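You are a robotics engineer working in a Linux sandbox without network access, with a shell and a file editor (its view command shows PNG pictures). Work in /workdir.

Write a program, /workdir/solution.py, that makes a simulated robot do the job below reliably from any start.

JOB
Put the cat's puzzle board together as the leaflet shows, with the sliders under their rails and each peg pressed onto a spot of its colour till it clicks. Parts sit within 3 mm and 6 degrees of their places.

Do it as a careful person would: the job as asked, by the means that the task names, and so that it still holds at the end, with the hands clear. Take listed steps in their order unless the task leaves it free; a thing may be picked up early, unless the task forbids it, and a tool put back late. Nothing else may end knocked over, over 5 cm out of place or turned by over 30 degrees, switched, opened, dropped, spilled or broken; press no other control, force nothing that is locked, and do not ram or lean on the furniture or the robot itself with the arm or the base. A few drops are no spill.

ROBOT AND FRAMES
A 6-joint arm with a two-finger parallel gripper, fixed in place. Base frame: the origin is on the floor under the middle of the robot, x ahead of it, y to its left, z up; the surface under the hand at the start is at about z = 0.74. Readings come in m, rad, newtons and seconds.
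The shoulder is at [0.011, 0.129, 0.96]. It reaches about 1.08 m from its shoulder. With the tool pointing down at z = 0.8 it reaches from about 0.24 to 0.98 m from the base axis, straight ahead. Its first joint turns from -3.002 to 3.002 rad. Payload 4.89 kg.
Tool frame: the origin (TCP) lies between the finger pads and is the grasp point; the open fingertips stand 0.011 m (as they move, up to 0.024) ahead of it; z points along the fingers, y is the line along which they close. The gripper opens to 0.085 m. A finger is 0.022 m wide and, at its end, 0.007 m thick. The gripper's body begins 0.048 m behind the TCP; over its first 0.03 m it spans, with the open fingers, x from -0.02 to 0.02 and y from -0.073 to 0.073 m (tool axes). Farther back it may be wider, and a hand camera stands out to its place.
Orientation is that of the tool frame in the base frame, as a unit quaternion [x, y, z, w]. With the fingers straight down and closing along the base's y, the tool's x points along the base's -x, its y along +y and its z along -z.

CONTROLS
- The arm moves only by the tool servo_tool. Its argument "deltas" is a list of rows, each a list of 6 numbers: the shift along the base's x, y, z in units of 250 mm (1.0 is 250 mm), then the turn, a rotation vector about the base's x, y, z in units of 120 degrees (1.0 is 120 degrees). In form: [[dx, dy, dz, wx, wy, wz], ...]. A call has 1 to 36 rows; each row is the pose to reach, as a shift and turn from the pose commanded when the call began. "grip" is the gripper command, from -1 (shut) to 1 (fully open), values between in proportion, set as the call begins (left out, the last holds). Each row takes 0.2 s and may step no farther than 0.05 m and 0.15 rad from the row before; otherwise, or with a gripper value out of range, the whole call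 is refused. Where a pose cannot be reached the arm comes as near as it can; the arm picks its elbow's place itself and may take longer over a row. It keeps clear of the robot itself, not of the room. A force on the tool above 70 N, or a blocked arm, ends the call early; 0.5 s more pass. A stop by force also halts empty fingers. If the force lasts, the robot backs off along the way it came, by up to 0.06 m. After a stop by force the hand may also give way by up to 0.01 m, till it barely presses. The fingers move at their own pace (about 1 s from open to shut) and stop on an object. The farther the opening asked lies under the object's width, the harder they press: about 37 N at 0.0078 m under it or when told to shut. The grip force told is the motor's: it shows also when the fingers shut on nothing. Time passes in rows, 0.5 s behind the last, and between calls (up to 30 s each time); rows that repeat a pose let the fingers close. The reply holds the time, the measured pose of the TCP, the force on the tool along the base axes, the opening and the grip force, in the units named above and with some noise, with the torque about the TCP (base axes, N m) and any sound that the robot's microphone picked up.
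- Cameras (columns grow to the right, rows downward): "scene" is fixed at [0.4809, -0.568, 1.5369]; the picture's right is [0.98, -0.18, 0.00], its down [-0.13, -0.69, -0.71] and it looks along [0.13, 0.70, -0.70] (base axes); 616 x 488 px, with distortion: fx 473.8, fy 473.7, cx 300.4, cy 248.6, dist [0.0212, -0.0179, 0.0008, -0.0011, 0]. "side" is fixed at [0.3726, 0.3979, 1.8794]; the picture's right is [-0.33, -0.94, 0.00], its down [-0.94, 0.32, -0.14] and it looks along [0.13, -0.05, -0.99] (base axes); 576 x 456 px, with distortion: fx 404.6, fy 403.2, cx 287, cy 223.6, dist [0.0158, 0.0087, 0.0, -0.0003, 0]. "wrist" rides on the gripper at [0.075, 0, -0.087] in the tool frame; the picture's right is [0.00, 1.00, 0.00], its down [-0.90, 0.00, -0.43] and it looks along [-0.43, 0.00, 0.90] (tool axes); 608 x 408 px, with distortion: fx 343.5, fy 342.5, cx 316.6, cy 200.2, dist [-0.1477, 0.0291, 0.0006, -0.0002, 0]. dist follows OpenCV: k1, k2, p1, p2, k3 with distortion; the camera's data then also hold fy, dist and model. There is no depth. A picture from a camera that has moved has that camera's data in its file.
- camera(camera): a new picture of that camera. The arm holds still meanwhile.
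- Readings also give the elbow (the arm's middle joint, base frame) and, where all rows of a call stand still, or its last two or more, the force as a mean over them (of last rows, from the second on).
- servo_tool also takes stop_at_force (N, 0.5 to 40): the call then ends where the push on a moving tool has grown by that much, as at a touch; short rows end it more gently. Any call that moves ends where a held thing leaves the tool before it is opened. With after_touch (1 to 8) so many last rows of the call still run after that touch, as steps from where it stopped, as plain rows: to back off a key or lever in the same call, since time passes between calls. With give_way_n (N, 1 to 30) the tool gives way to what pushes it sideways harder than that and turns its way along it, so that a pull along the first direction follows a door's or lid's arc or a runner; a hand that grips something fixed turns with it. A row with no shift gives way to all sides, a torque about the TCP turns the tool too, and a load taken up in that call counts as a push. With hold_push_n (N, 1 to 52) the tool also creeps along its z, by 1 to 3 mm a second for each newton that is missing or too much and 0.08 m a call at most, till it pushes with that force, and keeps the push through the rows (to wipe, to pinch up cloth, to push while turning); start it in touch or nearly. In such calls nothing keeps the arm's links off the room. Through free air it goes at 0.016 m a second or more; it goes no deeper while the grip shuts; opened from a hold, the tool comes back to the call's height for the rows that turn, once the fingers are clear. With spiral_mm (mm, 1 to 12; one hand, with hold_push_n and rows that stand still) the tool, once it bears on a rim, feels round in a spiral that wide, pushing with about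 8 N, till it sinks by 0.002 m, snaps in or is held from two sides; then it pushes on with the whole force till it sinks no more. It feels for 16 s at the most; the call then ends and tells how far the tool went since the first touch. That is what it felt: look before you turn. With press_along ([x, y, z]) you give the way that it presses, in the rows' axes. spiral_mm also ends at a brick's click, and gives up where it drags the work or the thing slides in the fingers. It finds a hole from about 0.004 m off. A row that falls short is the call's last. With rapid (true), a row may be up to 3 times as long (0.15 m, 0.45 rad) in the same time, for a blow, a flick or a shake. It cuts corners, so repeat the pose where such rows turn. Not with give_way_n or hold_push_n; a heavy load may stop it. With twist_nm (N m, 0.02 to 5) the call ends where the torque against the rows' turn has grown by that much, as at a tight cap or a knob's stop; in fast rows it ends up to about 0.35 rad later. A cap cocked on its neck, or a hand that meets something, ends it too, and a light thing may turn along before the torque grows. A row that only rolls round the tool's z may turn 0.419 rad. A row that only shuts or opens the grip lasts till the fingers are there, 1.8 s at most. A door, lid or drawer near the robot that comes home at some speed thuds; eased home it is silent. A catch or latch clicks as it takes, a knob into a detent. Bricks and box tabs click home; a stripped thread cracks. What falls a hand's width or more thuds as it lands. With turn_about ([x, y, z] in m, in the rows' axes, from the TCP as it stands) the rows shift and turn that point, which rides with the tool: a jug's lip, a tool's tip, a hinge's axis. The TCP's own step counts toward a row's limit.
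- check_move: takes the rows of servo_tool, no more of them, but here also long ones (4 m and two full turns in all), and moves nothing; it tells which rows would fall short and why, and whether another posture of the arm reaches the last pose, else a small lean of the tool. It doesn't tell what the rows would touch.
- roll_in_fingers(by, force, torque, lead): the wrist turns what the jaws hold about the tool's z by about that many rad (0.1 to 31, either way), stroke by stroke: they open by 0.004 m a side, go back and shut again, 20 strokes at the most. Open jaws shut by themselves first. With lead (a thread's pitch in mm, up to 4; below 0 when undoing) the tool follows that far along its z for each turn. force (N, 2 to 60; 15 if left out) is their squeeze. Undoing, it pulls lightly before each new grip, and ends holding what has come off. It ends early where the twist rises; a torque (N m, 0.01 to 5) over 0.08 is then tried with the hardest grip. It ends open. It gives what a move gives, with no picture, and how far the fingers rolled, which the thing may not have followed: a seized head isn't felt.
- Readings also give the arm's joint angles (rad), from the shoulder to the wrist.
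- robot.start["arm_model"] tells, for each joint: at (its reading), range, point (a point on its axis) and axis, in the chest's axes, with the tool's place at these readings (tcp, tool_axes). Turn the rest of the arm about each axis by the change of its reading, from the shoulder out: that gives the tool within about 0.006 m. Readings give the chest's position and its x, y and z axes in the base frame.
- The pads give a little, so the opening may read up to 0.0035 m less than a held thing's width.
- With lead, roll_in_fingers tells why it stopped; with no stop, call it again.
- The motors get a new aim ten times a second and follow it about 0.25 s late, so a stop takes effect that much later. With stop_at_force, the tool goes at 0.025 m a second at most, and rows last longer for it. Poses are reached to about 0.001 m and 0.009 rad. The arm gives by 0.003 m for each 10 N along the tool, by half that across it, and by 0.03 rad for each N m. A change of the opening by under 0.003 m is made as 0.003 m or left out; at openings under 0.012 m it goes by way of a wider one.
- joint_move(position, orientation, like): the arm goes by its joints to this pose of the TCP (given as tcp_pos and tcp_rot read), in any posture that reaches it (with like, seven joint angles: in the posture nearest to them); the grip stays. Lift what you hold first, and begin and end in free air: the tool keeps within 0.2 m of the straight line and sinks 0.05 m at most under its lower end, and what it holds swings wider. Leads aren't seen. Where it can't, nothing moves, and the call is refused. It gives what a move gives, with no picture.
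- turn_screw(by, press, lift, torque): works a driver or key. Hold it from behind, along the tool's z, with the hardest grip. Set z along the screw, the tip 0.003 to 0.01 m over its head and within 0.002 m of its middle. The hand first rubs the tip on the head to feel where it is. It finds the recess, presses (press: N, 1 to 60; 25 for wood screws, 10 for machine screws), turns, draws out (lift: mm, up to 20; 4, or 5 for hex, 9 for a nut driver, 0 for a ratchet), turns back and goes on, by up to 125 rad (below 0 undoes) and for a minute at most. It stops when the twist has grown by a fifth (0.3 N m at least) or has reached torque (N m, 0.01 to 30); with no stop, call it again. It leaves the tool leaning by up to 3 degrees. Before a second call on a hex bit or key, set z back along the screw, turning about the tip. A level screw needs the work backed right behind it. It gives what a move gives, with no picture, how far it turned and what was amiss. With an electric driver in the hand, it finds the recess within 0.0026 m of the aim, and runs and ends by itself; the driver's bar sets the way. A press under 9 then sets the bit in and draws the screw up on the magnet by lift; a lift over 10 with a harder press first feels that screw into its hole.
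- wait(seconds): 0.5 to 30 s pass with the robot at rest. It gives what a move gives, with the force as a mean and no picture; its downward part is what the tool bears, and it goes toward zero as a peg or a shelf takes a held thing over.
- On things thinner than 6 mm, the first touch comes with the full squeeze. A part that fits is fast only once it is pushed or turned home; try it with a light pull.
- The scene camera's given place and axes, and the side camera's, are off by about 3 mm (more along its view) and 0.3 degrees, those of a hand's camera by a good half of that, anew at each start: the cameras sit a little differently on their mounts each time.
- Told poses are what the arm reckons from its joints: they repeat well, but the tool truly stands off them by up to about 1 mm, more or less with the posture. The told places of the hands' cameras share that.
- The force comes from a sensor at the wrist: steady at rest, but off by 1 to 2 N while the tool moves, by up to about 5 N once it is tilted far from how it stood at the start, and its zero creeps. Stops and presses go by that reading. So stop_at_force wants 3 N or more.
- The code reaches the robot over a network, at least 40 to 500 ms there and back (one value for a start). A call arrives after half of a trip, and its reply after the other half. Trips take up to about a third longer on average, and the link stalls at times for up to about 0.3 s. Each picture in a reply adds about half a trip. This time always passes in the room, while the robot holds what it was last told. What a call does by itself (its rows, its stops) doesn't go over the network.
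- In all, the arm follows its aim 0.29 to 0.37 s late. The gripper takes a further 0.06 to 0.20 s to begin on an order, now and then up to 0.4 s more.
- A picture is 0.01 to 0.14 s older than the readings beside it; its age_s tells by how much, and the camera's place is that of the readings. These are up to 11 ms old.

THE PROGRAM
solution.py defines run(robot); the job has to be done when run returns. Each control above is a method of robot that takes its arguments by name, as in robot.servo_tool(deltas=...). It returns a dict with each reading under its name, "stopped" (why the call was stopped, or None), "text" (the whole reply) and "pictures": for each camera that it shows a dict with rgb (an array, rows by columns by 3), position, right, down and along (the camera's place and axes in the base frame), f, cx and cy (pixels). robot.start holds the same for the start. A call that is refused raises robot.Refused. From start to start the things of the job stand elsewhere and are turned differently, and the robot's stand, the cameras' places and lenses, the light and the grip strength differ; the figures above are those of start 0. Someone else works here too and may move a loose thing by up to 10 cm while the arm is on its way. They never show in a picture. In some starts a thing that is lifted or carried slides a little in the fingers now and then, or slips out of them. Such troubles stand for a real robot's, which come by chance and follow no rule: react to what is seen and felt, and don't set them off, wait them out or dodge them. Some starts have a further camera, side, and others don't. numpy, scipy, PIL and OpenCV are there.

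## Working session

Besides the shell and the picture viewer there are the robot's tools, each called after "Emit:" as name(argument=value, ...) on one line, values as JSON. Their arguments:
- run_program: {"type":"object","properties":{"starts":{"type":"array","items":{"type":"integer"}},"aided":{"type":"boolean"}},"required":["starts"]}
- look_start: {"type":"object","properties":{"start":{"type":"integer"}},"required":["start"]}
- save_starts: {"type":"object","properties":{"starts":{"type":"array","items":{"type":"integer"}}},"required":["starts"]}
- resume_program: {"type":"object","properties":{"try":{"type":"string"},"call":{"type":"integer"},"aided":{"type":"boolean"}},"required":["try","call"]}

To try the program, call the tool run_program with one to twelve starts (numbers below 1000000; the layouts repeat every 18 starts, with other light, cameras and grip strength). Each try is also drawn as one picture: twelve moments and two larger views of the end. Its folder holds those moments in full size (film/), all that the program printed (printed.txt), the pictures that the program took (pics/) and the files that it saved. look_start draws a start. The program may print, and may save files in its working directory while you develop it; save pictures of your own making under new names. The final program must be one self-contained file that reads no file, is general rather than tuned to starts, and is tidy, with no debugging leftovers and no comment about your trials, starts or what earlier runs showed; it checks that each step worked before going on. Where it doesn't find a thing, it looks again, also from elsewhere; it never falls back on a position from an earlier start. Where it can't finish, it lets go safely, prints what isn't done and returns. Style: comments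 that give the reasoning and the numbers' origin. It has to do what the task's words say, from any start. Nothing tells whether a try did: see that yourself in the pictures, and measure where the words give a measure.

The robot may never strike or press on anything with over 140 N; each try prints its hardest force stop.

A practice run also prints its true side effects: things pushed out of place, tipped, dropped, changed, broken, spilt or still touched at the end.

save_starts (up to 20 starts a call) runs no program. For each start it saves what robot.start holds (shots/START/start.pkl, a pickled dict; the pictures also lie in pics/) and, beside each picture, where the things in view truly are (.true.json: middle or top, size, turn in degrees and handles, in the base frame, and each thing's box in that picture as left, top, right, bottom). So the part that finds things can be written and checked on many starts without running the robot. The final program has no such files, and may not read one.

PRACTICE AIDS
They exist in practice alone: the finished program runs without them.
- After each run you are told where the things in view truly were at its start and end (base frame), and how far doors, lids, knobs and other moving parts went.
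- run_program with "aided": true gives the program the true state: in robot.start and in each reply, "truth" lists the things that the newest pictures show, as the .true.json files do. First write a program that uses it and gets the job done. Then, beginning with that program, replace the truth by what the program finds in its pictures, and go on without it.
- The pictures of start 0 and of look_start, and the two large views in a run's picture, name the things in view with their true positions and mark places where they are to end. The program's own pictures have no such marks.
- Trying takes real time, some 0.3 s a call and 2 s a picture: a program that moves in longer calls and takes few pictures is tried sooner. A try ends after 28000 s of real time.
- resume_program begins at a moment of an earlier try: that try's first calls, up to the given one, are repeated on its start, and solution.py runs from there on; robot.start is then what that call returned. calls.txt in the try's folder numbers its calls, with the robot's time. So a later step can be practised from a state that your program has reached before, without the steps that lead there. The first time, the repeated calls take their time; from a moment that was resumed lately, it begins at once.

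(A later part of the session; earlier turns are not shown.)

```bash
cd /workdir/dev; cat src/a_geometry.py src/b_shapes.py src/c_vision.py
```

```text
from collections import Counter, namedtuple
from functools import lru_cache
from itertools import product

import cv2
import numpy as np
from scipy.ndimage import distance_transform_edt, maximum_filter1d
from scipy.optimize import least_squares
from scipy.spatial import ConvexHull
from scipy.spatial.transform import Rotation

MM = 0.001
DEG = np.pi / 180
EX, EY, EZ = np.eye(3)
TABLE = 0.74  # height of the table top, given with the task


class Trouble(Exception):
    """A step did not work out; the caller looks again and decides anew."""


# ---------------------------------------------------------------- poses

def unit(v):
    v = np.asarray(v, float)
    return v / np.maximum(np.linalg.norm(v, axis=-1, keepdims=True), 1e-12)


def turn(vector):
    return Rotation.from_rotvec(vector).as_matrix()


def pose(place=(0, 0, 0), axes=np.eye(3)):
    T = np.eye(4)
    T[:3, :3], T[:3, 3] = axes, place
    return T


def inverse(T):
    return pose(-T[:3, :3].T @ T[:3, 3], T[:3, :3].T)


def apply(T, points):
    """Points through one pose, or through each of a stack of poses."""
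    if np.ndim(points) == 1:
        return T[..., :3, :3] @ points + T[..., :3, 3]
    return points @ np.swapaxes(T[..., :3, :3], -1, -2) + T[..., None, :3, 3]


def shifted(T, by):
    T = T.copy()
    T[..., :3, 3] += by
    return T


def turned(T, vector, about):
    R = turn(vector)
    return pose(about - R @ about, R) @ T


def turn_between(A, B):
    """Rotation vector, in base axes, that takes pose A's axes to pose B's."""
    return Rotation.from_matrix(B[:3, :3] @ A[:3, :3].T).as_rotvec()


def swing_to(a, b):
    """Rotation vector of the shortest turn from direction a to direction b."""
    axis = np.cross(a, b)
    if np.linalg.norm(axis) < 1e-9:
        axis = np.cross(a, EX if abs(a[0]) < 0.9 else EY)
    return unit(axis) * np.arccos(np.clip(a @ b, -1, 1))


def blend(A, B, share):
    return pose(A[:3, 3] + share * (B[:3, 3] - A[:3, 3]), turn(share * turn_between(A, B)) @ A[:3, :3])


def heading(angle):
    return np.array([np.cos(angle), np.sin(angle), 0.0])


# ---------------------------------------------------------------- colours
# Colours are told apart by log(red / green) and log(blue / green), counted from the table's own
# green, which takes out the camera's colour cast. Each runs from a pale to a deep end; the ends
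# were read off hand-camera pictures. Neutral ones are split by brightness afterwards.

(UNSEEN, BENCH, WOOD, BROWN, WHITE, GREY, BLACK, CLAY,
 RED, YELLOW, BLUE, TEAL, ORANGE, GREEN, PURPLE) = range(15)
HUES = {
    BENCH: ((0.04, 0.03), (-0.20, 0.0)), WHITE: ((0.17, 0.12), (0.26, 0.24)),
    WOOD: ((0.26, 0.0), (0.48, -0.33)), BROWN: ((0.40, 0.10), (0.70, -0.24)),
    CLAY: ((0.88, -0.27), (1.05, -0.40)), RED: ((1.05, 0.14), (2.0, 0.05)),
    YELLOW: ((0.28, -0.75), (0.45, -2.5)), ORANGE: ((0.58, -0.70), (0.90, -0.95)),
    BLUE: ((-0.18, 0.50), (-0.70, 1.05)), TEAL: ((-0.75, 0.11), (-1.5, 0.13)),
    GREEN: ((-0.28, -0.25), (-0.90, -0.85)), PURPLE: ((0.52, 0.56), (1.0, 1.3))}
HUE_SPAN, HUE_STEP = 2.5, 0.01


def hue_chart():
    """The nearest colour for each cell of a grid over the two log ratios."""
    steps = np.arange(-HUE_SPAN, HUE_SPAN, HUE_STEP) + HUE_STEP / 2
    grid = np.stack(np.meshgrid(steps, steps, indexing="ij"), -1)
    distances = []
    for pale, deep in np.array(list(HUES.values())):
        share = np.clip((grid - pale) @ (deep - pale) / np.sum((deep - pale) ** 2), 0, 1)
        distances.append(np.linalg.norm(grid - pale - share[..., None] * (deep - pale), axis=-1))
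    return np.array(list(HUES), np.uint8)[np.argmin(distances, 0)]


HUE_CHART = hue_chart()


# ---------------------------------------------------------------- shapes
# All sizes are in mm and were measured in close-ups by the hand camera. A shape is a union of
# convex pieces, each given by its corners; a part's origin is the middle of its foot, z is up.

def lathe(*profile, sides=32):
    """Round piece from (radius, height) pairs."""
    a = np.arange(sides) * 2 * np.pi / sides
    return np.vstack([np.c_[r * np.cos(a), r * np.sin(a), np.full(sides, z)] for r, z in profile]) * MM


def block(xs, ys, zs):
    return np.array([(x, y, z) for x in xs for y in ys for z in zs], float) * MM


def slab(xs, outline):
    """Piece that has the same (y, z) outline at both x."""
    return np.array([(x, y, z) for x in xs for y, z in outline], float) * MM


def skin(pieces, gap):
    """Points on the faces of convex pieces, about `gap` apart."""
    points = []
    for piece in pieces:
        for a, b, c in piece[ConvexHull(piece).simplices]:
            n = int(max(np.linalg.norm(b - a), np.linalg.norm(c - a), np.linalg.norm(c - b)) / gap * 1.5) + 1
            i, j = np.triu_indices(n + 1)
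            points.append(a + np.outer(i / n, b - a) + np.outer((n - j) / n, c - a))
    points = np.vstack(points)
    return points[np.unique(np.round(points / gap), axis=0, return_index=True)[1]]


def walls(pieces):
    """Per piece the planes (normal, offset) of its faces."""
    planes = [ConvexHull(piece).equations for piece in pieces]
    return [p[np.unique(np.round(p, 4), axis=0, return_index=True)[1]] for p in planes]


def distance_to(planes, points):
    """Distance of each point from a shape, below 0 inside; it errs on the short side at corners."""
    return np.min([(points @ p[:, :3].T + p[:, 3]).max(-1) for p in planes], 0)


class Kind:
    """What is known of one sort of part.

    rests: turns (axis, degrees) from upright to each way it can lie on a flat top, upright first.
    holds: where the jaws can take it, as a height on its axis and the line along which they close.
    flips: turns about its middle that leave it looking the same; round parts also spin about z.
    squat: whether it falls back on its foot when let go at a slant of 40 degrees.
    """

    def __init__(self, name, colours, pieces, rests, holds, flips=(), spins=False, squat=False):
        self.name, self.colours, self.pieces, self.holds = name, colours, pieces, holds
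        self.spins, self.squat = spins, squat
        self.corners = np.vstack(pieces)
        self.height = self.corners[:, 2].max()
        self.middle = EZ * self.height / 2
        self.radius = np.linalg.norm(self.corners - self.middle, axis=1).max()
        self.skin = skin(pieces, 2 * MM)
        self.planes = walls(pieces)
        self.rests = [turn(axis * angle * DEG) for axis, angle in [(EZ, 0), *rests]]
        self.alike = np.array([turned(pose(axes=turn(EZ * spin * DEG)), flip, self.middle)
                               for flip in [np.zeros(3), *flips] for spin in range(0, 360 if spins else 1, 15)])
        # Probes lie a little inside the skin, so that they show the part's colour from any side.
        # Those of the crown lie on what faces up, where the board's colour isn't reflected.
        spread, top = (points[np.linspace(0, len(points) - 1, 48).astype(int)] for points in
                       (self.skin, self.skin[distance_to(self.planes, self.skin + EZ * 3 * MM) > 1.5 * MM]))
        self.probes = spread + 2 * MM * unit(self.skin.mean(0) - spread)
        self.crown = top + 2 * MM * unit(top.mean(0) - top)
        self.own = np.isin(np.arange(PURPLE + 1), colours)

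    def headings(self, axes, degrees):
        """These axes, turned about the vertical in steps, as far as that makes a difference."""
        if self.spins and abs(axes[2, 2]) > 0.99:
            return [axes]
        return [turn(EZ * angle * DEG) @ axes for angle in range(0, 360, degrees)]

    def lying(self, axes, spot):
        """Pose with these axes, the middle over the spot and the lowest corner level with it."""
        T = pose(spot - axes @ self.middle, axes)
        T[2, 3] = spot[2] - (self.corners @ axes[2]).min()
        return T


def slider(colour_name, colour):
    plate = np.vstack([block((-25, 25), (-16, 16), (0, 5.5)), block((-21, 21), (-20, 20), (0, 5.5))])
    holds = [(19, heading(angle * DEG)) for angle in range(0, 180, 15)] + [(3, EX), (3, EY)]
    return Kind(colour_name + " slider", [colour], [plate, lathe((9.6, 5), (9.6, 22.5), (7.5, 25.6))],
                [(EX, 120), (EY, 129), (EX, 180)], holds, flips=[EZ * np.pi], squat=True)


def peg(name, colour, height, lean, holds):
    shape = lathe((11, 0), (11, 12), (8, height - 5), (6.1, height - 2), (3, height), sides=24)
    # Where a lying peg is hard to get at, the jaws may also close on it askew, or on its two ends.
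    lying = turn(EY * lean * DEG)
    askew = [(11, heading(angle * DEG) @ lying) for angle in (42, 55, 70, 110, 125, 138)] + [(height / 2, lying[0])]
    return Kind(name, [colour], [shape], [(EY, lean)], [(z, EY) for z in holds] + askew, spins=True)


def drum(colour_name, colour):
    pieces = [lathe((19.2, -32.9), (22, -31.3), (22, 31.3), (19.2, 32.9), sides=6),
              lathe((3.3, -39.4), (3.3, 39.4), sides=8)]
    flips = [(Rotation.from_rotvec(EX * k * 60 * DEG) * Rotation.from_rotvec(EZ * j * np.pi)).as_rotvec()
             for k in range(6) for j in range(2)]
    return Kind(colour_name + " drum", [colour], [p[:, [2, 0, 1]] + EZ * 19.05 * MM for p in pieces], [],
                [(19, EY), (19, EX)], flips[1:])


HORN = np.array([(4.7, 70), (4.7, 79), (8.2, 85), (15, 85), (21.8, 75.5), (21.8, 70)])
SLIDERS = [slider("red", RED), slider("yellow", YELLOW), slider("blue", BLUE)]
PIN = Kind("stop pin", [BLACK, GREY], [lathe((8.2, 0), (9, 1.2), (9, 40.8), (7.8, 42))], [(EY, 90)],
           [(36, EY), (28, EY), (21, EY)], flips=[EX * np.pi], spins=True)
PEGS = [peg("teal peg", TEAL, 34, 100, (11.5, 14)), peg("orange peg", ORANGE, 58, 94, (14, 22))]
UPRIGHT = Kind("upright", [BROWN], [block((-6.9, 6.9), (-21.8, 21.8), (0, 70)), slab((-6.9, 6.9), HORN),
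                                    slab((-6.9, 6.9), HORN * (-1, 1))], [(EY, 90), (EX, 90)],
               list(product((62, 45), (EX, EY))), flips=[EZ * np.pi])
DRUMS = [drum("purple", PURPLE), drum("green", GREEN)]
CUP = Kind("cup", [WHITE, GREY], [lathe((22, 0), (23, 1.5), (23, 36))], [(EY, 90), (EX, 180)],
           [(28, EY), (18, EY)], spins=True)
COVER = Kind("cover", [BROWN], [lathe((19, 0), (19, 6)), lathe((25, 6), (25, 9.6)),
                                lathe((9.6, 9), (9.6, 26.7), (7.3, 29.8))], [(EY, 130), (EX, 180)],
             [(22, EY), (8, EY)], spins=True, squat=True)
KINDS = [*SLIDERS, PIN, *PEGS, UPRIGHT, *DRUMS, CUP, COVER]

# The board's origin is the middle of its underside; x runs towards the cup wells and y towards
# the slots for the uprights.
BOARD_TOP = 24
HOLE_DEPTH = 17  # of the slots, the wells and the pin's hole
TRACK_Y, MOUTH_X, PIN_X = -64, 60, 48
STUDS = [(-135 + 37 * i, 2) for i in range(6)]  # orange spots at even i, teal ones at odd i
STUD_HEIGHT = 9
SLOTS = [(-128 + 82 * i, 64) for i in range(3)]
WELLS = [(118, 62), (118, -2)]
RAILS = [block((-156, MOUTH_X), ys, (BOARD_TOP, 35)) for ys in ((-94, -79), (-49, -34))]
BOARD = [block((-160, 160), (-100, 100), (0, BOARD_TOP)), *RAILS, block((-156, -144), (-79, -49), (BOARD_TOP, 32)),
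         *[block((x - 3, x + 3), (y - 3, y + 3), (BOARD_TOP, BOARD_TOP + STUD_HEIGHT)) for x, y in STUDS]]
BOARD_SKIN, BOARD_PLANES = skin(BOARD, 2.5 * MM), walls(BOARD)
RINGS = [*[(well, 23.6) for well in WELLS], ((PIN_X, TRACK_Y), 9.2), *[(stud, 8.75) for stud in STUDS]]  # holes, spots
# Whatever on the board isn't pale wood, and so could be taken for a part.
MARKS = [*BOARD[1:], *[lathe((radius, BOARD_TOP)) + np.r_[centre, 0] * MM for centre, radius in RINGS],
         *[block((x - 7, x + 7), (y - 22, y + 22), (BOARD_TOP,)) for x, y in SLOTS]]


class Place:
    """Where a part belongs. `way` is the shift (mm) from there back to where it enters its hole or track."""

    def __init__(self, kind, x, y, z, way):
        self.kind, self.pose, self.way = kind, pose(np.array([x, y, BOARD_TOP + z]) * MM), np.array(way) * MM


# The leaflet's steps 2 to 11, in their order. Its view from above has the sliders side by side in
# the middle of their track, and the purple drum nearer to the cups.
PLACES = [*[Place(kind, -103.2 + 50.5 * i, TRACK_Y, 0, (193 - 50.5 * i, 0, 0)) for i, kind in enumerate(SLIDERS)],
          Place(PIN, PIN_X, TRACK_Y, -HOLE_DEPTH, (0, 0, HOLE_DEPTH)),
          *[Place(PEGS[1 - i % 2], *STUDS[i], 0, (0, 0, STUD_HEIGHT)) for i in (1, 3, 5, 0, 2, 4)],
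          *[Place(UPRIGHT, *slot, -HOLE_DEPTH, (0, 0, HOLE_DEPTH)) for slot in SLOTS],
          *[Place(kind, SLOTS[1 - i][0] + 41, SLOTS[0][1], 37, (0, 0, 35)) for i, kind in enumerate(DRUMS)],
          *[Place(CUP, *well, -HOLE_DEPTH, (0, 0, HOLE_DEPTH)) for well in WELLS],
          *[Place(COVER, *well, 13, (0, 0, 6)) for well in WELLS]]


def board_edges():
    """Points on the edges in the board's top face, and the ways from the pale wood across them."""
    points, ways = [], []

    def line(a, b, way):
        for p in np.linspace(a, b, int(np.linalg.norm(np.subtract(a, b)) / 4) + 2):
            points.append(p)
            ways.append(way)

    line((-156, 100.1), (156, 100.1), (0, 1))
    line((66, -100.1), (156, -100.1), (0, -1))
    line((160.1, -96), (160.1, 96), (1, 0))
    line((-160.1, -26), (-160.1, 96), (-1, 0))
    for x, y in SLOTS:
        for s in (-1, 1):
            line((x - 4.5, y + 22.2 * s), (x + 4.5, y + 22.2 * s), (0, -s))
            line((x + 7.1 * s, y - 19), (x + 7.1 * s, y + 19), (-s, 0))
    for centre, radius in RINGS:
        for a in np.linspace(0, 2 * np.pi, int(radius * 1.7), endpoint=False):
            points.append(centre + radius * heading(a)[:2])
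            ways.append(-heading(a)[:2])
    return np.c_[points, np.full(len(points), BOARD_TOP)] * MM, np.c_[ways, np.zeros(len(ways))]


BOARD_EDGES, BOARD_EDGE_WAYS = board_edges()
BOARD_RIM = np.any(np.abs(BOARD_EDGES[:, :2]) > np.array([160, 100]) * MM, 1)

# The leaflet is an A3 card that leans back by 30 degrees on a stand; its origin is the middle of
# its lower edge, and x points to its back.
LEAFLET = [np.vstack([block((0, 185), (-210, 210), (0,)), block((149, 160), (-210, 210), (257,))])]
LEAFLET_SKIN, LEAFLET_PLANES = skin(LEAFLET, 5 * MM), walls(LEAFLET)


# ---------------------------------------------------------------- the hand

OPEN = 0.085
LENS = np.array([0.075, 0, -0.0868])  # the hand camera in the tool frame, given with the task
LENS_AXES = Rotation.from_matrix(np.array([[0, 1, 0], [-0.9025, 0, -0.4308], [-0.4308, 0, 0.9025]]).T).as_matrix()


def tip_lead(opening):
    """How far the fingertips stand ahead of the TCP: they swing on links 57.5 mm long, which
    gives the task's 11 mm when open and 24 mm when shut."""
    return np.sqrt(0.0575 ** 2 - (opening / 2 - 0.0057) ** 2) - 0.033


@lru_cache(None)
def hand_shape(opening_mm):
    """Convex pieces of the hand in the tool frame (fingers first), and their planes."""
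    h, tip = opening_mm / 2, tip_lead(opening_mm * MM) / MM
    finger = [block((-11, 11), (h, h + 7.5), (tip - 38, tip)),
              slab((-13, 13), [(h + 2, tip - 8), (h + 10.5, tip - 8), (h + 30, tip - 47), (h + 30, tip - 57),
< truncated lines 326-355 >
...6)  # the offset tames the grain in dark pixels
        hue = np.dstack([logs[..., 0] - logs[..., 1], logs[..., 2] - logs[..., 1]])
        light = logs.mean(2)
        # Home in on the table's green from the side that faces away from the grey floor.
        hues, green = hue[::4, ::4].reshape(-1, 2), np.array([-0.35, -0.17])
        for radius in (0.25, 0.15, 0.1, 0.08):
            near = np.linalg.norm(hues - green, axis=1) < radius
            green = np.median(hues[near], 0) if near.any() else green
        if near.mean() > 0.08 and green[0] < -0.08:
            self.cast = np.r_[green, np.median(light[::4, ::4].ravel()[near])]
        cell = np.clip((hue - self.cast[:2] + HUE_SPAN) / HUE_STEP, 0, len(HUE_CHART) - 1).astype(int)
        labels = HUE_CHART[cell[..., 0], cell[..., 1]]
        level = self.cast[2]
        if near.mean() <= 0.08 and np.mean(labels == WOOD) > 0.2:
            level = np.percentile(light[labels == WOOD], 70) - 0.42  # pale wood is that much brighter
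        # Dark faces take on the table's green by reflection: black looks like it, and brown like wood.
        labels[(labels == BENCH) & (light < level - 0.85)] = WHITE
        labels[(labels == WOOD) & (light < level - 0.25)] = BROWN
        # Where two colours blur into a third, a seam under 5 px wide forms; its sides share it out.
        seam = cv2.erode(labels, disc(2)) != cv2.dilate(labels, disc(2))
        labels = labels[tuple(distance_transform_edt(seam, return_distances=False, return_indices=True))]
        neutral = labels == WHITE
        labels[neutral & (light < level - 0.15)] = GREY
        labels[neutral & (light < level - 0.85)] = BLACK
        return labels


class View:
    """One picture: its colours, the camera's geometry and, for the hand camera, the tool's pose."""

    def __init__(self, picture, camera, opening=None):
        self.camera, self.opening = camera, opening
        self.rgb = cv2.GaussianBlur(np.asarray(picture["rgb"], np.float32), (0, 0), 0.7)
        self.labels = camera.classify(self.rgb)
        axes = np.array([picture["right"], picture["down"], picture["along"]], float).T
        self.told = pose(picture["position"], Rotation.from_matrix(axes).as_matrix())
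        self.focal = np.array([picture["f"], picture.get("fy", picture["f"])])
        self.centre = np.array([picture["cx"], picture["cy"]])
        self.dist = picture.get("dist", np.zeros(5))
        self.fingers = np.zeros(self.labels.shape, bool)
        if opening is not None:
            # The camera's told pose is steadier than the reading of the tool's turn.
            self.tool = self.told @ inverse(pose(LENS, LENS_AXES))
            fingers = [apply(self.tool, piece[piece[:, 2] > -0.095]) for piece in hand(opening)[0][:8]]
            self.fingers = self.paint(fingers, grow=3)

    @property
    def eye(self):
        return self.told @ self.camera.mount

    def project(self, points, eye=None):
        eye = self.eye if eye is None else eye
        q = (points - eye[:3, 3]) @ eye[:3, :3]
        # The clip keeps the lens formula from folding far-off points back into the picture.
        x, y = (np.clip(q[..., k] / np.maximum(q[..., 2], 1e-3), -1.3, 1.3) for k in (0, 1))
        k1, k2, p1, p2, k3 = self.dist
        r = x * x + y * y
        gain = 1 + r * (k1 + r * (k2 + r * k3))
        return np.stack([x * gain + 2 * p1 * x * y + p2 * (r + 2 * x * x),
                         y * gain + 2 * p2 * x * y + p1 * (r + 2 * y * y)], -1) * self.focal + self.centre

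    def pixel_size(self, point):
        return np.linalg.norm(point - self.told[:3, 3]) / self.focal[0]

    def read(self, image, pixels, outside=0):
        u, v = np.rint(pixels[..., 0]).astype(int), np.rint(pixels[..., 1]).astype(int)
        inside = (u >= 0) & (v >= 0) & (u < image.shape[1]) & (v < image.shape[0])
        return np.where(inside, image[np.where(inside, v, 0), np.where(inside, u, 0)], outside)

    def shows(self, points, pixels):
        """Which points are in the picture and not behind a finger. The camera sits in the middle
        plane of the jaws, so nothing that lies between them is hidden by them."""
        seen = ~self.read(self.fingers, pixels, True)
        if self.opening is not None:
            between = np.abs(apply(inverse(self.tool), points)[..., 1]) < self.opening / 2 + 1.5 * MM
            seen |= between & (self.read(self.labels, pixels) != UNSEEN)
        return seen

    def hidden(self, points, solids):
        """Which points lie behind or deep in a solid; each solid is a pose and its pieces' planes."""
        behind = np.zeros(len(points), bool)
        for T, planes in solids:
            eye, ends = apply(inverse(T), self.eye[:3, 3]), apply(inverse(T), points)
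            for p in planes:
                a, b = p[:, :3] @ eye + p[:, 3] + 0.7 * MM, ends @ p[:, :3].T + p[:, 3] + 0.7 * MM
                crossing = a / np.where(a == b, 1, a - b)  # share of the line of sight at which it meets each plane
                enter = np.where(a > 0, np.where(b < 0, crossing, np.inf), 0).max(1)
                behind |= enter < np.where((a <= 0) & (b > 0), crossing, 1).min(1)
        return behind

    def colours_at(self, points):
        pixels = self.project(points)
        return np.where(self.read(self.fingers, pixels, True), UNSEEN, self.read(self.labels, pixels))

    def paint(self, pieces, grow=0):
        """Mask of the pixels that convex pieces (in the base frame) cover."""
        mask = np.zeros(self.labels.shape, np.uint8)
        for piece in pieces:
            hull = np.rint(cv2.convexHull(self.project(piece).astype(np.float32)) * 16).astype(np.int32)
            cv2.fillConvexPoly(mask, hull, 1, shift=4)
        return cv2.dilate(mask, disc(grow)) > 0

    def outline(self, pieces):
        """Points on the outline of convex pieces, every 2.5 px, with their outward normals in the picture."""
        rims = []
        for piece in pieces:
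            pixels = self.project(piece)
            ring = cv2.convexHull(pixels.astype(np.float32), returnPoints=False)[:, 0]
            if len(ring) < 3:
                continue
            ring = np.r_[ring, ring[0]]
            sides = np.diff(pixels[ring], axis=0)
            rims.append((piece[ring], pixels[ring], unit(sides[:, ::-1] * (1, -1)), np.linalg.norm(sides, axis=1)))
        points, normals = [np.zeros((0, 3))], [np.zeros((0, 2))]
        for k, (corners, _, ways, lengths) in enumerate(rims):
            ends = np.r_[0, np.cumsum(lengths)]
            at = np.arange(1, ends[-1], 2.5)
            side = np.searchsorted(ends, at) - 1
            share = ((at - ends[side]) / lengths[side])[:, None]
            spots = corners[side] * (1 - share) + corners[side + 1] * share
            pixels, free = self.project(spots), np.ones(len(at), bool)
            for _, rim, rim_ways, _ in rims[:k] + rims[k + 1:]:
                free &= (pixels @ rim_ways.T - np.sum(rim[:-1] * rim_ways, 1)).max(1) > 1
            free &= self.shows(spots, pixels)
            points.append(spots[free])
            normals.append(ways[side][free])
        return np.vstack(points), np.vstack(normals)

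    def profiles(self, pixels, normals, offsets):
        """Colours along short lines through the pixels."""
        lines = (pixels[:, None] + normals[:, None] * offsets[..., None]).astype(np.float32)
        return cv2.remap(self.rgb, lines[..., 0], lines[..., 1], cv2.INTER_LINEAR, borderMode=cv2.BORDER_REPLICATE)


def steepest(values, offsets):
    """Where each profile (sampled every half pixel) falls most steeply, and by how much a pixel."""
    fall = values[:, :-2] - values[:, 2:]
    k, rows = np.clip(fall.argmax(1), 1, fall.shape[1] - 2), np.arange(len(fall))
    a, b, c = fall[rows, k - 1], fall[rows, k], fall[rows, k + 1]
    fine = np.clip((a - c) / np.minimum(a - 2 * b + c, -1e-6) / 4, -0.5, 0.5)
    return np.broadcast_to(offsets, values.shape)[rows, k + 1] + fine, b


def part_edges(view, kind, solids, T, reach):
    """Outline points of a part at pose T, their normals, and how far out (px) the picture has the edge."""
    points, normals = view.outline([apply(T, piece) for piece in kind.pieces])
    seen = ~view.hidden(points, solids)
    points, normals = points[seen], normals[seen]
    if not len(points):
        return points, normals, np.zeros(0)
    pixels = view.project(points)
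    steps = np.arange(-reach - 4, reach + 4) + 0.5
    labels = view.read(view.labels, pixels[:, None] + normals[:, None] * steps[:, None])
    own = np.c_[np.zeros(len(points)), np.cumsum(kind.own[labels], 1)]
    drop = 2 * own[:, 4:-4] - own[:, :-8] - own[:, 8:]  # own colour in the 4 px before, less the 4 px after
    places = np.arange(-reach, reach + 1)
    best = (drop - np.abs(places) / (reach + 1)).argmax(1)
    rows = np.arange(len(points))
    found = (drop[rows, best] >= 3) & (labels[rows, best + 6] != UNSEEN)
    # The labels give the edge to a pixel or so; the blur between the two sides' colours gives the rest.
    offsets = places[best][:, None] + np.arange(-2.5, 3.6, 0.5)
    colours = view.profiles(pixels, normals, offsets)
    colours -= 0.5 * colours.mean(2, keepdims=True)  # hue counts more than brightness, which shadows change
    contrast = unit(colours[:, :2].mean(1) - colours[:, -2:].mean(1))
    out, _ = steepest(np.einsum("nkc,nc->nk", colours, contrast), offsets)
    return points, normals, np.where(found, out, np.nan)


def top_edges(view, covered, T, reach):
    """As part_edges, for the edges in the board's top; `covered` masks the parts in front of it."""
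    points, ways = apply(T, BOARD_EDGES), BOARD_EDGE_WAYS @ T[:3, :3].T
    pixels = view.project(points)
    along = unit(view.project(points + MM * np.cross(EZ, ways)) - pixels)
    normals = along[:, ::-1] * (1, -1)
    normals *= np.sign(np.sum(normals * (view.project(points + MM * ways) - pixels), 1))[:, None]
    keep = ~np.any([view.read(covered | view.fingers, pixels + k * normals, True) for k in (-4, 0, 4)], 0)
    # Where the board's side shows, its lower edge may well be the stronger one.
    keep &= ~BOARD_RIM | (np.sum((view.project(points - EZ * BOARD_TOP * MM) - pixels) * normals, 1) < 1)
    points, pixels, normals = points[keep], pixels[keep], normals[keep]
    if not len(points):
        return points, normals, np.zeros(0)
    offsets = np.arange(-reach - 1, reach + 1.1, 0.5)
    out, fall = steepest(view.profiles(pixels, normals, offsets).mean(2), offsets)
    on_wood = view.read(view.labels, pixels + (out - 3)[:, None] * normals) == WOOD
    return points, normals, np.where((fall > 7) & on_wood, out, np.nan)


def fit_pose(T, views, edges, about, spread, axes=np.eye(3), reaches=(8, 5, 3)):
    """Moves a pose till the model's edges lie on those in the pictures.

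    spread: how far off the pose may be, along and about `axes` through the model's point `about`.
    Returns the pose, the share of the visible edge points that agree within 1.3 px, and their number.
    """
    first, spread, agreement, count = T, np.asarray(spread, float), 0.0, 0
    for reach in reaches:
        found, count = [], 0
        for view in views:
            points, normals, out = edges(view, T, reach)
            ok, count = np.isfinite(out), count + len(out)
            if ok.any():
                aims = view.project(points[ok]) + normals[ok] * out[ok, None]
                found.append((view, apply(inverse(T), points[ok]), normals[ok], aims))
        if sum(len(f[1]) for f in found) < 6:
            return first, 0.0, count
        for scale in (reach / 2, reach / 4, reach / 5):
            centre, rows, errors = apply(T, about), [], []
            for view, local, normals, aims in found:
                points = apply(T, local)
                pixels = view.project(points + np.vstack([np.zeros(3), np.eye(3) * 1e-4])[:, None])
                slope = np.sum((pixels[1:] - pixels[0]) * normals, -1).T / 1e-4
                rows.append(np.c_[slope @ axes, np.cross(points - centre, slope) @ axes] * spread)
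                errors.append(np.sum((aims - pixels[0]) * normals, 1))
            rows, errors = np.vstack(rows), np.concatenate(errors)
            weighted = rows / (1 + (errors / scale) ** 2)[:, None]
            gone = np.r_[(centre - apply(first, about)) @ axes, turn_between(first, T) @ axes]
            step = np.linalg.solve(weighted.T @ rows + np.eye(6), weighted.T @ errors - gone / np.maximum(spread, 1e-3))
            agreement = np.sum(np.abs(errors - rows @ step) < 1.3) / max(count, 40)  # a few points prove little
            step *= spread
            T = shifted(turned(T, axes @ step[3:], centre), axes @ step[:3])
    return T, agreement, count


FLAT = np.array([20 * MM, 20 * MM, 0, 0, 0, 30 * DEG])  # a thing on a flat top only slides and spins
FREE = np.array([15 * MM] * 3 + [20 * DEG] * 3)


def fit_part(kind, T, views, solids, spread=FLAT, **options):
    """The part's pose and the agreement, as from fit_pose; `solids` are the things that may hide it."""
    found, agreement, _ = fit_pose(T, views, lambda view, at, reach: part_edges(view, kind, solids, at, reach),
                                   kind.middle, spread, **options)
    if kind.spins:  # its spin can't be seen, so it stays as it was
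        found = pose(found[:3, 3], turn(swing_to(T[:3, 2], found[:3, 2])) @ T[:3, :3])
    return found, agreement


def fit_board(T, views, in_front, **options):
    covered = {view: view.paint(in_front + [apply(T, piece) for piece in BOARD[1:]], grow=2) for view in views}
    return fit_pose(T, views, lambda view, at, reach: top_edges(view, covered[view], at, reach), np.zeros(3),
                    FLAT / 4, **options)


def calibrate(camera, board, views):
    """Finds how the hand camera really sits, from views of the board with the hand turned different
    ways. The task gives the size of that error: some 2 mm and 0.2 degrees."""
    def poses(x):
        return (shifted(turned(board, EZ * x[2] * DEG, board[:3, 3]), np.r_[x[:2], 0] * MM),
                pose(x[3:6] * 2 * MM, turn(x[6:] * 0.2 * DEG)))

    def errors(x):
        T, mount = poses(x)
        return np.concatenate([np.sum((view.project(apply(T, local), view.told @ mount) - aims) * normals, 1)
                               for view, local, normals, aims in found] + [0.5 * x[3:]])

    x = np.zeros(9)
    for reach in (7, 4, 3):
        T, camera.mount = poses(x)
        found = []
        for view in views:
            covered = view.paint([apply(T, piece) for piece in BOARD[1:]], grow=2)
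            points, normals, out = top_edges(view, covered, T, reach)
            ok = np.isfinite(out)
            found.append((view, apply(inverse(T), points[ok]), normals[ok],
                          view.project(points[ok]) + normals[ok] * out[ok, None]))
        x = least_squares(errors, x, loss="cauchy", f_scale=reach / 5, diff_step=None).x
    T, camera.mount = poses(x)
    return T
```

```bash
cd /workdir/dev; tail -22 src/b_shapes.py; head -30 src/c_vision.py
```

```text
    return np.sqrt(0.0575 ** 2 - (opening / 2 - 0.0057) ** 2) - 0.033


@lru_cache(None)
def hand_shape(opening_mm):
    """Convex pieces of the hand in the tool frame (fingers first), and their planes."""
    h, tip = opening_mm / 2, tip_lead(opening_mm * MM) / MM
    finger = [block((-11, 11), (h, h + 7.5), (tip - 38, tip)),
              slab((-13, 13), [(h + 2, tip - 8), (h + 10.5, tip - 8), (h + 30, tip - 47), (h + 30, tip - 57),
                               (h + 2, tip - 52)]),
              slab((-19.5, 19.5), [(h + 3, tip - 39), (h + 13, tip - 41), (20, -82), (7, -76)]),
              slab((-12, 12), [(h + 31, tip - 46), (h + 20, tip - 50), (25, -85), (68, -93), (67, -60)])]
    body = [block((-30, 30), (-38, 38), (-90, -64)), lathe((42, -300), (42, -84), sides=8),
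            block((-15, 15), (-15, 15), (-28, 2)) @ LENS_AXES.T + LENS,
            np.vstack([block((72, 84), (-6, 6), (-112, -100)), block((35,), (-6, 6), (-140, -125))]),
            block((-60, -35), (-22, 22), (-132, -88))]
    pieces = [p * (1, side, 1) for p in finger for side in (1, -1)] + body
    return pieces, walls(pieces)


def hand(opening):
    return hand_shape(int(round(np.clip(opening, 0, OPEN) / MM)))


# ---------------------------------------------------------------- pictures

def disc(radius):
    return cv2.getStructuringElement(cv2.MORPH_ELLIPSE, (2 * radius + 1,) * 2)


class Camera:
    """What is learnt about one camera: its colour cast and how it really sits on its mount."""

    def __init__(self):
        self.cast = np.array([-0.22, -0.14, 4.85])  # the table's log ratios and log brightness
        self.mount = np.eye(4)

    def classify(self, rgb):
        logs = np.log(rgb + 6)  # the offset tames the grain in dark pixels
        hue = np.dstack([logs[..., 0] - logs[..., 1], logs[..., 2] - logs[..., 1]])
        light = logs.mean(2)
        # Home in on the table's green from the side that faces away from the grey floor.
        hues, green = hue[::4, ::4].reshape(-1, 2), np.array([-0.35, -0.17])
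        for radius in (0.25, 0.15, 0.1, 0.08):
            near = np.linalg.norm(hues - green, axis=1) < radius
            green = np.median(hues[near], 0) if near.any() else green
        if near.mean() > 0.08 and green[0] < -0.08:
            self.cast = np.r_[green, np.median(light[::4, ::4].ravel()[near])]
        cell = np.clip((hue - self.cast[:2] + HUE_SPAN) / HUE_STEP, 0, len(HUE_CHART) - 1).astype(int)
        labels = HUE_CHART[cell[..., 0], cell[..., 1]]
        level = self.cast[2]
        if near.mean() <= 0.08 and np.mean(labels == WOOD) > 0.2:
```

```bash
cd /workdir/dev; cat src/d_world.py
```

```text
# ---------------------------------------------------------------- what is where
# Maps cover all that the arm reaches ahead of it; their rows run along x, their columns along y.

MAP_CORNER, MAP_SPAN, CELL = np.array([0.2, -1.1]), np.array([1.2, 2.2]), 4 * MM
FLOOR = np.stack(np.meshgrid(*[c + (np.arange(round(s / CELL)) + 0.5) * CELL for c, s in zip(MAP_CORNER, MAP_SPAN)],
                             [TABLE], indexing="ij"), -1)[:, :, 0]
FROM_BASE, REACH = np.linalg.norm(FLOOR[..., :2], axis=2), 1.13  # the shoulder's 1.08 m, counted from the base


def shares(labels, *colours):
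    """Among the views that see a spot, the share that show one of these colours there."""
    return (np.isin(labels, colours).sum(0) / np.maximum((labels != UNSEEN).sum(0), 1)).astype(np.float32)


def largest_blob(mask):
    """The largest patch in a map, not counting what is thinner than three cells."""
    _, blobs = cv2.connectedComponents(cv2.morphologyEx(mask.astype(np.uint8), cv2.MORPH_OPEN, disc(1)))
    return blobs == 1 + np.bincount(blobs.ravel(), minlength=2)[1:].argmax()


def best_match(pattern, degrees):
    """Slides and turns a pattern over maps. pattern(x, y), in mm, lists (map, region, weight); the
    score is the weighted sum of each map's mean over its region. Returns the best score and pose."""
    steps = np.arange(-63, 64) * CELL / MM
    u, v = np.meshgrid(steps, steps, indexing="ij")
    best = (-np.inf, None)
    for angle in np.asarray(degrees) * DEG:
        c, s = np.cos(angle), np.sin(angle)
        score = sum(cv2.filter2D(values, -1, region * np.float32(weight / region.sum()), borderType=cv2.BORDER_CONSTANT)
                    for values, region, weight in pattern(c * u + s * v, c * v - s * u))
        if score.max() > best[0]:
            best = score.max(), pose(FLOOR.reshape(-1, 3)[score.argmax()], turn(EZ * angle))
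    return best


def find_board(views):
    """Rough pose of the board, or None: pale wood with dark rails along one side, on the green table."""
    labels = np.array([view.colours_at(FLOOR + EZ * BOARD_TOP * MM) for view in views])
    wood, brown, bench = shares(labels, WOOD), shares(labels, BROWN), shares(labels, BENCH)

    def pattern(x, y):
        top, around = (abs(x) < 160) & (abs(y) < 100), (abs(x) < 180) & (abs(y) < 120)
        track = (x > -156) & (x < MOUTH_X) & (abs(y - TRACK_Y) < 30)
        return [(wood - bench, top & ~track, 1), (brown, track & (abs(y - TRACK_Y) > 15), 0.5),
                (bench - wood, around & ~top, 1)]

    score, T = best_match(pattern, range(0, 360, 3))
    return T if score > 1.1 else None  # 2.5 would be a perfect match; a bare edge of a wooden top stays under 1


def fit_new_part(kinds, spots, pictures, solids):
    """The part of one of these kinds that best explains its colour over some spots, or None.

    pictures: for each view its labels, less whatever is explained already.
    """
    own, views = kinds[0].own, list(pictures)
    worth = own - 2.0 * np.isin(np.arange(len(own)), (BENCH, WOOD))  # other colours may be things in front

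    def areas(kind, T):
        pieces = [apply(T, piece) for piece in kind.pieces]
        return sum(np.bincount(labels[view.paint(pieces)], minlength=len(own)) * view.pixel_size(T[:3, 3]) ** 2
                   for view, labels in pictures.items())

    def best_fit(guesses, spread):
        fits = [(kind, *fit_part(kind, T, views, solids, spread)) for kind, T in guesses]
        return max(fits, key=lambda fit: fit[2] * max(areas(*fit[:2]) @ worth, 0))

    guesses = []
    for kind in kinds:
        for axes in kind.rests:
            poses = np.array([kind.lying(a, np.zeros(3)) for a in kind.headings(axes, 30)])
            points = apply(poses, kind.probes)[:, None] + spots[:, None]
            score = sum(worth[view.read(labels, view.project(points))].sum(-1) for view, labels in pictures.items())
            guesses += [(kind, shifted(poses[k], spots[score[k].argmax()])) for k in np.argsort(-score.max(1))[:6]]
    guesses = sorted(guesses, key=lambda guess: -areas(*guess) @ worth)[:6]
    fit = best_fit(guesses, FLAT)
    if len(views) > 1 and fit[2] < 0.75:
        # It may lean on something; views from several sides tell.
        leaning = best_fit([best_fit(guesses, FREE)[:2]], FREE)
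        fit = leaning if leaning[2] > fit[2] + 0.12 else fit
    kind, T, agreement = fit
    area = areas(kind, T)
    whole = any(np.mean(view.colours_at(apply(T, kind.probes)) != UNSEEN) > 0.9 for view in views)
    note("new", kind.name, T, agreement, area[own].sum() / max(area[1:].sum(), 1e-9), whole)
    return Part(kind, T) if whole and agreement > 0.6 and area[own].sum() > 0.6 * area[1:].sum() else None


class Part:
    def __init__(self, kind, T, place=None):
        self.kind, self.pose = kind, T
        self.place = place  # its place on the board, once it is there

    @property
    def pieces(self):
        return [apply(self.pose, piece) for piece in self.kind.pieces]

    @property
    def middle(self):
        return apply(self.pose, self.kind.middle)


class World:
    """The table, the board, the leaflet and the parts, as last seen."""

    def __init__(self):
        self.board = self.leaflet = None
        self.parts = []
        self.held = None  # the one of them that is in the jaws
        self.table = np.zeros(FLOOR.shape[:2], bool)
        self.tall = np.zeros(FLOOR.shape[:2], bool)  # where things stand that don't belong to the job

    def pieces(self):
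        return [piece for part in self.parts for piece in part.pieces]

    def solids(self, without=None):
        return [(self.board, BOARD_PLANES)] + [(part.pose, part.kind.planes) for part in self.parts if part is not without]

    def missing(self):
        return [kind for kind in KINDS
                if sum(part.kind is kind for part in self.parts) < sum(place.kind is kind for place in PLACES)]

    def open_places(self):
        return [place for place in PLACES if not any(part.place is place for part in self.parts)]

    def on_board(self, points):
        return distance_to(BOARD_PLANES[:1], apply(inverse(self.board), points) * (1, 1, 0) + EZ * MM) < 0

    def in_track(self, part):
        """Whether this is a slider that has got under the rails, so that it must not be lifted."""
        x, y, z = apply(inverse(self.board), part.pose[:3, 3]) / MM
        return part.kind in SLIDERS and -160 < x < MOUTH_X + 26 and abs(y - TRACK_Y) < 6 and abs(z - BOARD_TOP) < 4

    def map_table(self, views):
        """Finds the table's outline, the leaflet and other tall things, from views all over the table."""
        labels = np.array([view.colours_at(FLOOR) for view in views])
        bare = cv2.morphologyEx((labels == BENCH).any(0).astype(np.uint8), cv2.MORPH_OPEN, disc(2))
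        cells = np.argwhere(largest_blob(shares(labels, BENCH) > 0.6))[:, ::-1].astype(np.int32)
        self.table = cv2.fillConvexPoly(np.zeros_like(bare), cv2.convexHull(cells), 1) > 0
        frame = cv2.fillConvexPoly(np.zeros_like(bare), np.int32(cv2.boxPoints(cv2.minAreaRect(cells))), 1) > 0
        bench, paper = bare.astype(np.float32), shares(labels, WHITE, GREY)

        def pattern(x, y):
            band, card = (x > 0) & (x < 60), abs(y) < 210
            return [(paper - bench, band & card, 1), (bench, (x < 0) & (x > -30) & card, 1),
                    (bench, band & (y > 210) & (y < 240), 0.5), (bench, band & (y < -210) & (y > -240), 0.5)]

        score, T = best_match(pattern, range(-60, 61))
        self.leaflet = T if score > 2.1 else None  # 3 would be perfect; the table's edge before a wall gives 2
        covered = frame & (bare == 0)
        for T, planes in (self.board, BOARD_PLANES), (self.leaflet, LEAFLET_PLANES):
            if T is not None:
                covered &= distance_to(planes, apply(inverse(T), FLOOR + EZ * MM)) > 10 * MM
        # No part covers a patch 7 cm across.
        self.tall = cv2.morphologyEx(covered.astype(np.uint8), cv2.MORPH_OPEN, disc(8)) > 0
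        # The wall and other people's tables begin behind and beside this one.
        beyond = cv2.dilate(frame.astype(np.uint8), disc(25)) == 0
        self.tall |= beyond & (FLOOR[..., 0] > FLOOR[self.table][:, 0].min())

    def track_board(self, views):
        """Fits the board to views of it. It is loose: pushes shift it a little, and someone may move it further."""
        T, agreement, count = fit_board(self.board, views, self.pieces())
        note("board", "", T, self.board, agreement, count)
        if agreement < 0.6 and len(views) > 1:
            for rough in self.board, find_board(views):
                if rough is not None and agreement < 0.6:
                    carried = [apply(rough @ inverse(self.board), piece)
                               for part in self.parts if part.place for piece in part.pieces]
                    T, agreement, _ = fit_board(rough, views, carried, reaches=(14, 8, 5, 3))
        if agreement >= 0.6:
            for part in self.parts:
                if part.place:
                    part.pose = T @ inverse(self.board) @ part.pose
            self.board = T
        elif count >= 40:  # with fewer edge points, too little of it shows to tell
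            raise Trouble("the board is no longer where it was")

    def update(self, views):
        """Brings the loose parts up to date with new pictures; someone may have moved them."""
        _, agreement, count = fit_board(self.board, views, self.pieces())
        if agreement < 0.4 and count >= 100:  # a glimpse from afar can only tell of a gross move
            raise Trouble("the board is no longer where it was")
        for part in [part for part in self.parts if not part.place and part is not self.held]:
            probes, solids = apply(part.pose, part.kind.probes), self.solids(without=part)
            seeing = [view for view in views if np.mean(view.colours_at(probes) != UNSEEN) > 0.7]
            near = [view for view in seeing if view.pixel_size(part.middle) < 0.9 * MM or len(seeing) > 1]
            if near:
                T, agreement = fit_part(part.kind, part.pose, near, solids)
                part.pose = T if agreement > 0.5 else part.pose
                probes = apply(part.pose, part.kind.probes)
            bare = [np.isin(view.colours_at(probes), (BENCH, WOOD)) & ~view.hidden(probes, solids) for view in seeing]
            sunk = self.on_board(part.middle) and part.middle[2] < TABLE + BOARD_TOP * MM
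            if sunk or (seeing and np.mean(bare) > 0.3):
                note("gone", part.kind.name, part.pose, np.mean(bare or 0))
                self.parts.remove(part)
        self.search(views)

    def presence(self, part, views):
        """The share of a part's crown that shows its colour, or None unless two near views have it in sight."""
        crown, solids, own = apply(part.pose, part.kind.crown), self.solids(without=part), part.kind.own
        found = []
        for view in views:
            labels = view.colours_at(crown)[~view.hidden(crown, solids)]
            labels = labels[own[labels] | ~np.isin(labels, (UNSEEN, BLACK))]  # deep shade tells nothing
            if len(labels) > 0.4 * len(crown):
                found.append(own[labels].mean())
        note("presence " + part.kind.name, np.round(np.array(found) * 100))
        return np.mean(found) if len(found) > 1 else None

    def stand_off(self, part, views):
        """Where a part that is at its place really is, and whether that is out of its seat.

        In a hole or track it can't tilt much, so the fit only shifts it, starting both from the seat
        and from where it would be stuck. A drum also rolls; it would be stuck on the 12 mm high horns.
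        """
        kind, seat = part.kind, Part(part.kind, self.board @ part.place.pose)
        way = self.board[:3, :3] @ unit(part.place.way)
        stuck = 6 * MM if kind in SLIDERS else 12 * MM if kind in DRUMS else part.place.way[2]
        spread = np.array([4 * MM, 4 * MM, 4 * MM * (kind not in SLIDERS), 10 * DEG * (kind in DRUMS), 0, 0])
        starts = [shifted(turned(seat.pose, seat.pose[:3, 0] * roll * DEG, seat.middle), way * out)
                  for roll in ((0, 20, 40) if kind in DRUMS else (0,)) for out in (0, stuck)]
        T, agreement = max((fit_part(kind, T, views, self.solids(without=part), spread, axes=self.board[:3, :3])
                            for T in starts), key=lambda fit: fit[1])
        out = (apply(T, kind.middle) - seat.middle) @ way
        note("judge", kind.name, inverse(self.board) @ T, inverse(self.board) @ seat.pose, agreement, out / MM)
        return T, agreement > 0.35 and (abs(out) if kind in SLIDERS else out) > stuck / 2

    def check_seat(self, part, views, needed=0.55):
        """Takes a part off its place if near views show that it is gone (its presence is under `needed`) or
        stands out. Tells whether they showed it there. A peg's click says more about its seat than a picture."""
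        views = [view for view in views if view.pixel_size(part.middle) < 1.2 * MM]
        presence = self.presence(part, views)
        if presence is None:
            return False
        if presence < needed:
            part.place = None
            self.parts.remove(part)
            return False
        if part.kind not in PEGS:
            T, out = self.stand_off(part, views)
            if out:
                part.place, part.pose = None, T
        return True

    def review_board(self, views):
        """Checks the board and all that sits in it."""
        self.track_board(views)
        for part in [part for part in self.parts if part.place]:
            self.check_seat(part, views)
        # A part that fell at the last moment may have dropped into its place; a peg still has to be pressed.
        for place in self.open_places():
            part = Part(place.kind, self.board @ place.pose, place)
            vacant = all(np.linalg.norm(other.middle - part.middle) > 12 * MM for other in self.parts)
            if vacant and place.kind in self.missing():
                self.parts.append(part)
                if not self.check_seat(part, views, needed=0.7):
                    self.parts = [other for other in self.parts if other is not part]
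                elif part.kind in PEGS:
                    part.place = None

    def search(self, views):
        """Adds the parts that the pictures show and that aren't known yet."""
        leaflet = [] if self.leaflet is None else [apply(self.leaflet, LEAFLET[0])]
        table = self.table & ~self.tall & (FROM_BASE < REACH + 0.05)
        self.search_over(FLOOR, table, KINDS, views, leaflet + [apply(self.board, piece) for piece in BOARD[:4]])
        if len(views) > 1:
            self.search_over(FLOOR + EZ * BOARD_TOP * MM, self.on_board(FLOOR), self.missing(), views,
                             [apply(self.board, piece) for piece in MARKS])

    def search_over(self, floor, area, wanted, views, scenery):
        pictures = {view: np.where(view.paint(self.pieces() + scenery, grow=2) | view.fingers, UNSEEN, view.labels)
                    for view in views}
        pixels = {view: view.project(floor[area] + EZ * 5 * MM) for view in views}
        for colours in dict.fromkeys(tuple(kind.colours) for kind in wanted[::-1]):  # a cup's grey inside is no pin
            kinds, untried = [kind for kind in wanted if tuple(kind.colours) == colours], area.astype(np.uint8)
            while True:
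                labels = np.array([view.read(pictures[view], pixels[view]) for view in views])
                votes = untried.copy()
                votes[area] &= shares(labels, *colours) > 0.55
                blob = largest_blob(votes)
                if not blob.any():
                    break
                untried[blob] = 0
                seeing = {view: pictures[view] for view, row in zip(views, labels) if np.isin(row[blob[area]], colours).any()}
                part = fit_new_part(kinds, floor[blob][::1 + blob.sum() // 200], seeing, self.solids())
                if part:
                    self.parts.append(part)
                    untried[blob] = 1  # the rest of the patch may be a second part
                    for view in views:
                        pictures[view][view.paint(part.pieces, grow=2)] = UNSEEN


class Relief:
    """The height of whatever stands on each square mm, spread sideways by three margins.

    What is above this relief can also come straight down from higher up.
    """
    TIGHT, ROOMY, WIDE = range(3)  # margins of 2, 8 and 48 mm: for fingers, for the hand, for the arm's links

    def __init__(self, world, without=()):
        def heights(points, cell):
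            grid = np.zeros(np.rint(MAP_SPAN / cell).astype(int), np.int16)
            np.maximum.at(grid, self.cells(points, grid), np.rint((points[:, 2] - TABLE) / MM).astype(np.int16))
            return grid

        big = world.tall * np.int16(270)  # as high as the leaflet, the tallest thing about
        if world.leaflet is not None:
            big = np.maximum(big, heights(apply(world.leaflet, LEAFLET_SKIN), CELL))
        big = cv2.dilate(big, disc(1))
        skins = [apply(part.pose, part.kind.skin) for part in world.parts if part not in (*without, world.held)]
        fine = heights(np.vstack(skins + [np.zeros((0, 3)) if world.board is None else apply(world.board, BOARD_SKIN)]), MM)
        fine = np.maximum(fine, cv2.resize(big, fine.shape[::-1], interpolation=cv2.INTER_NEAREST))
        tight = cv2.dilate(fine, disc(2))
        self.maps = [tight, cv2.dilate(tight, disc(6)), cv2.dilate(tight[2::4, 2::4].copy(), disc(12))]

    @staticmethod
    def cells(points, grid):
        return tuple(np.clip((points[..., k] - MAP_CORNER[k]) * (n / MAP_SPAN[k]), 0, n - 1).astype(np.int32)
                     for k, n in enumerate(grid.shape))

    def headroom(self, points, margin):
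        """How far the lowest of these points is above the relief."""
        grid = self.maps[margin]
        return (points[..., 2] - grid[self.cells(points, grid)] * MM).min(-1) - TABLE
```

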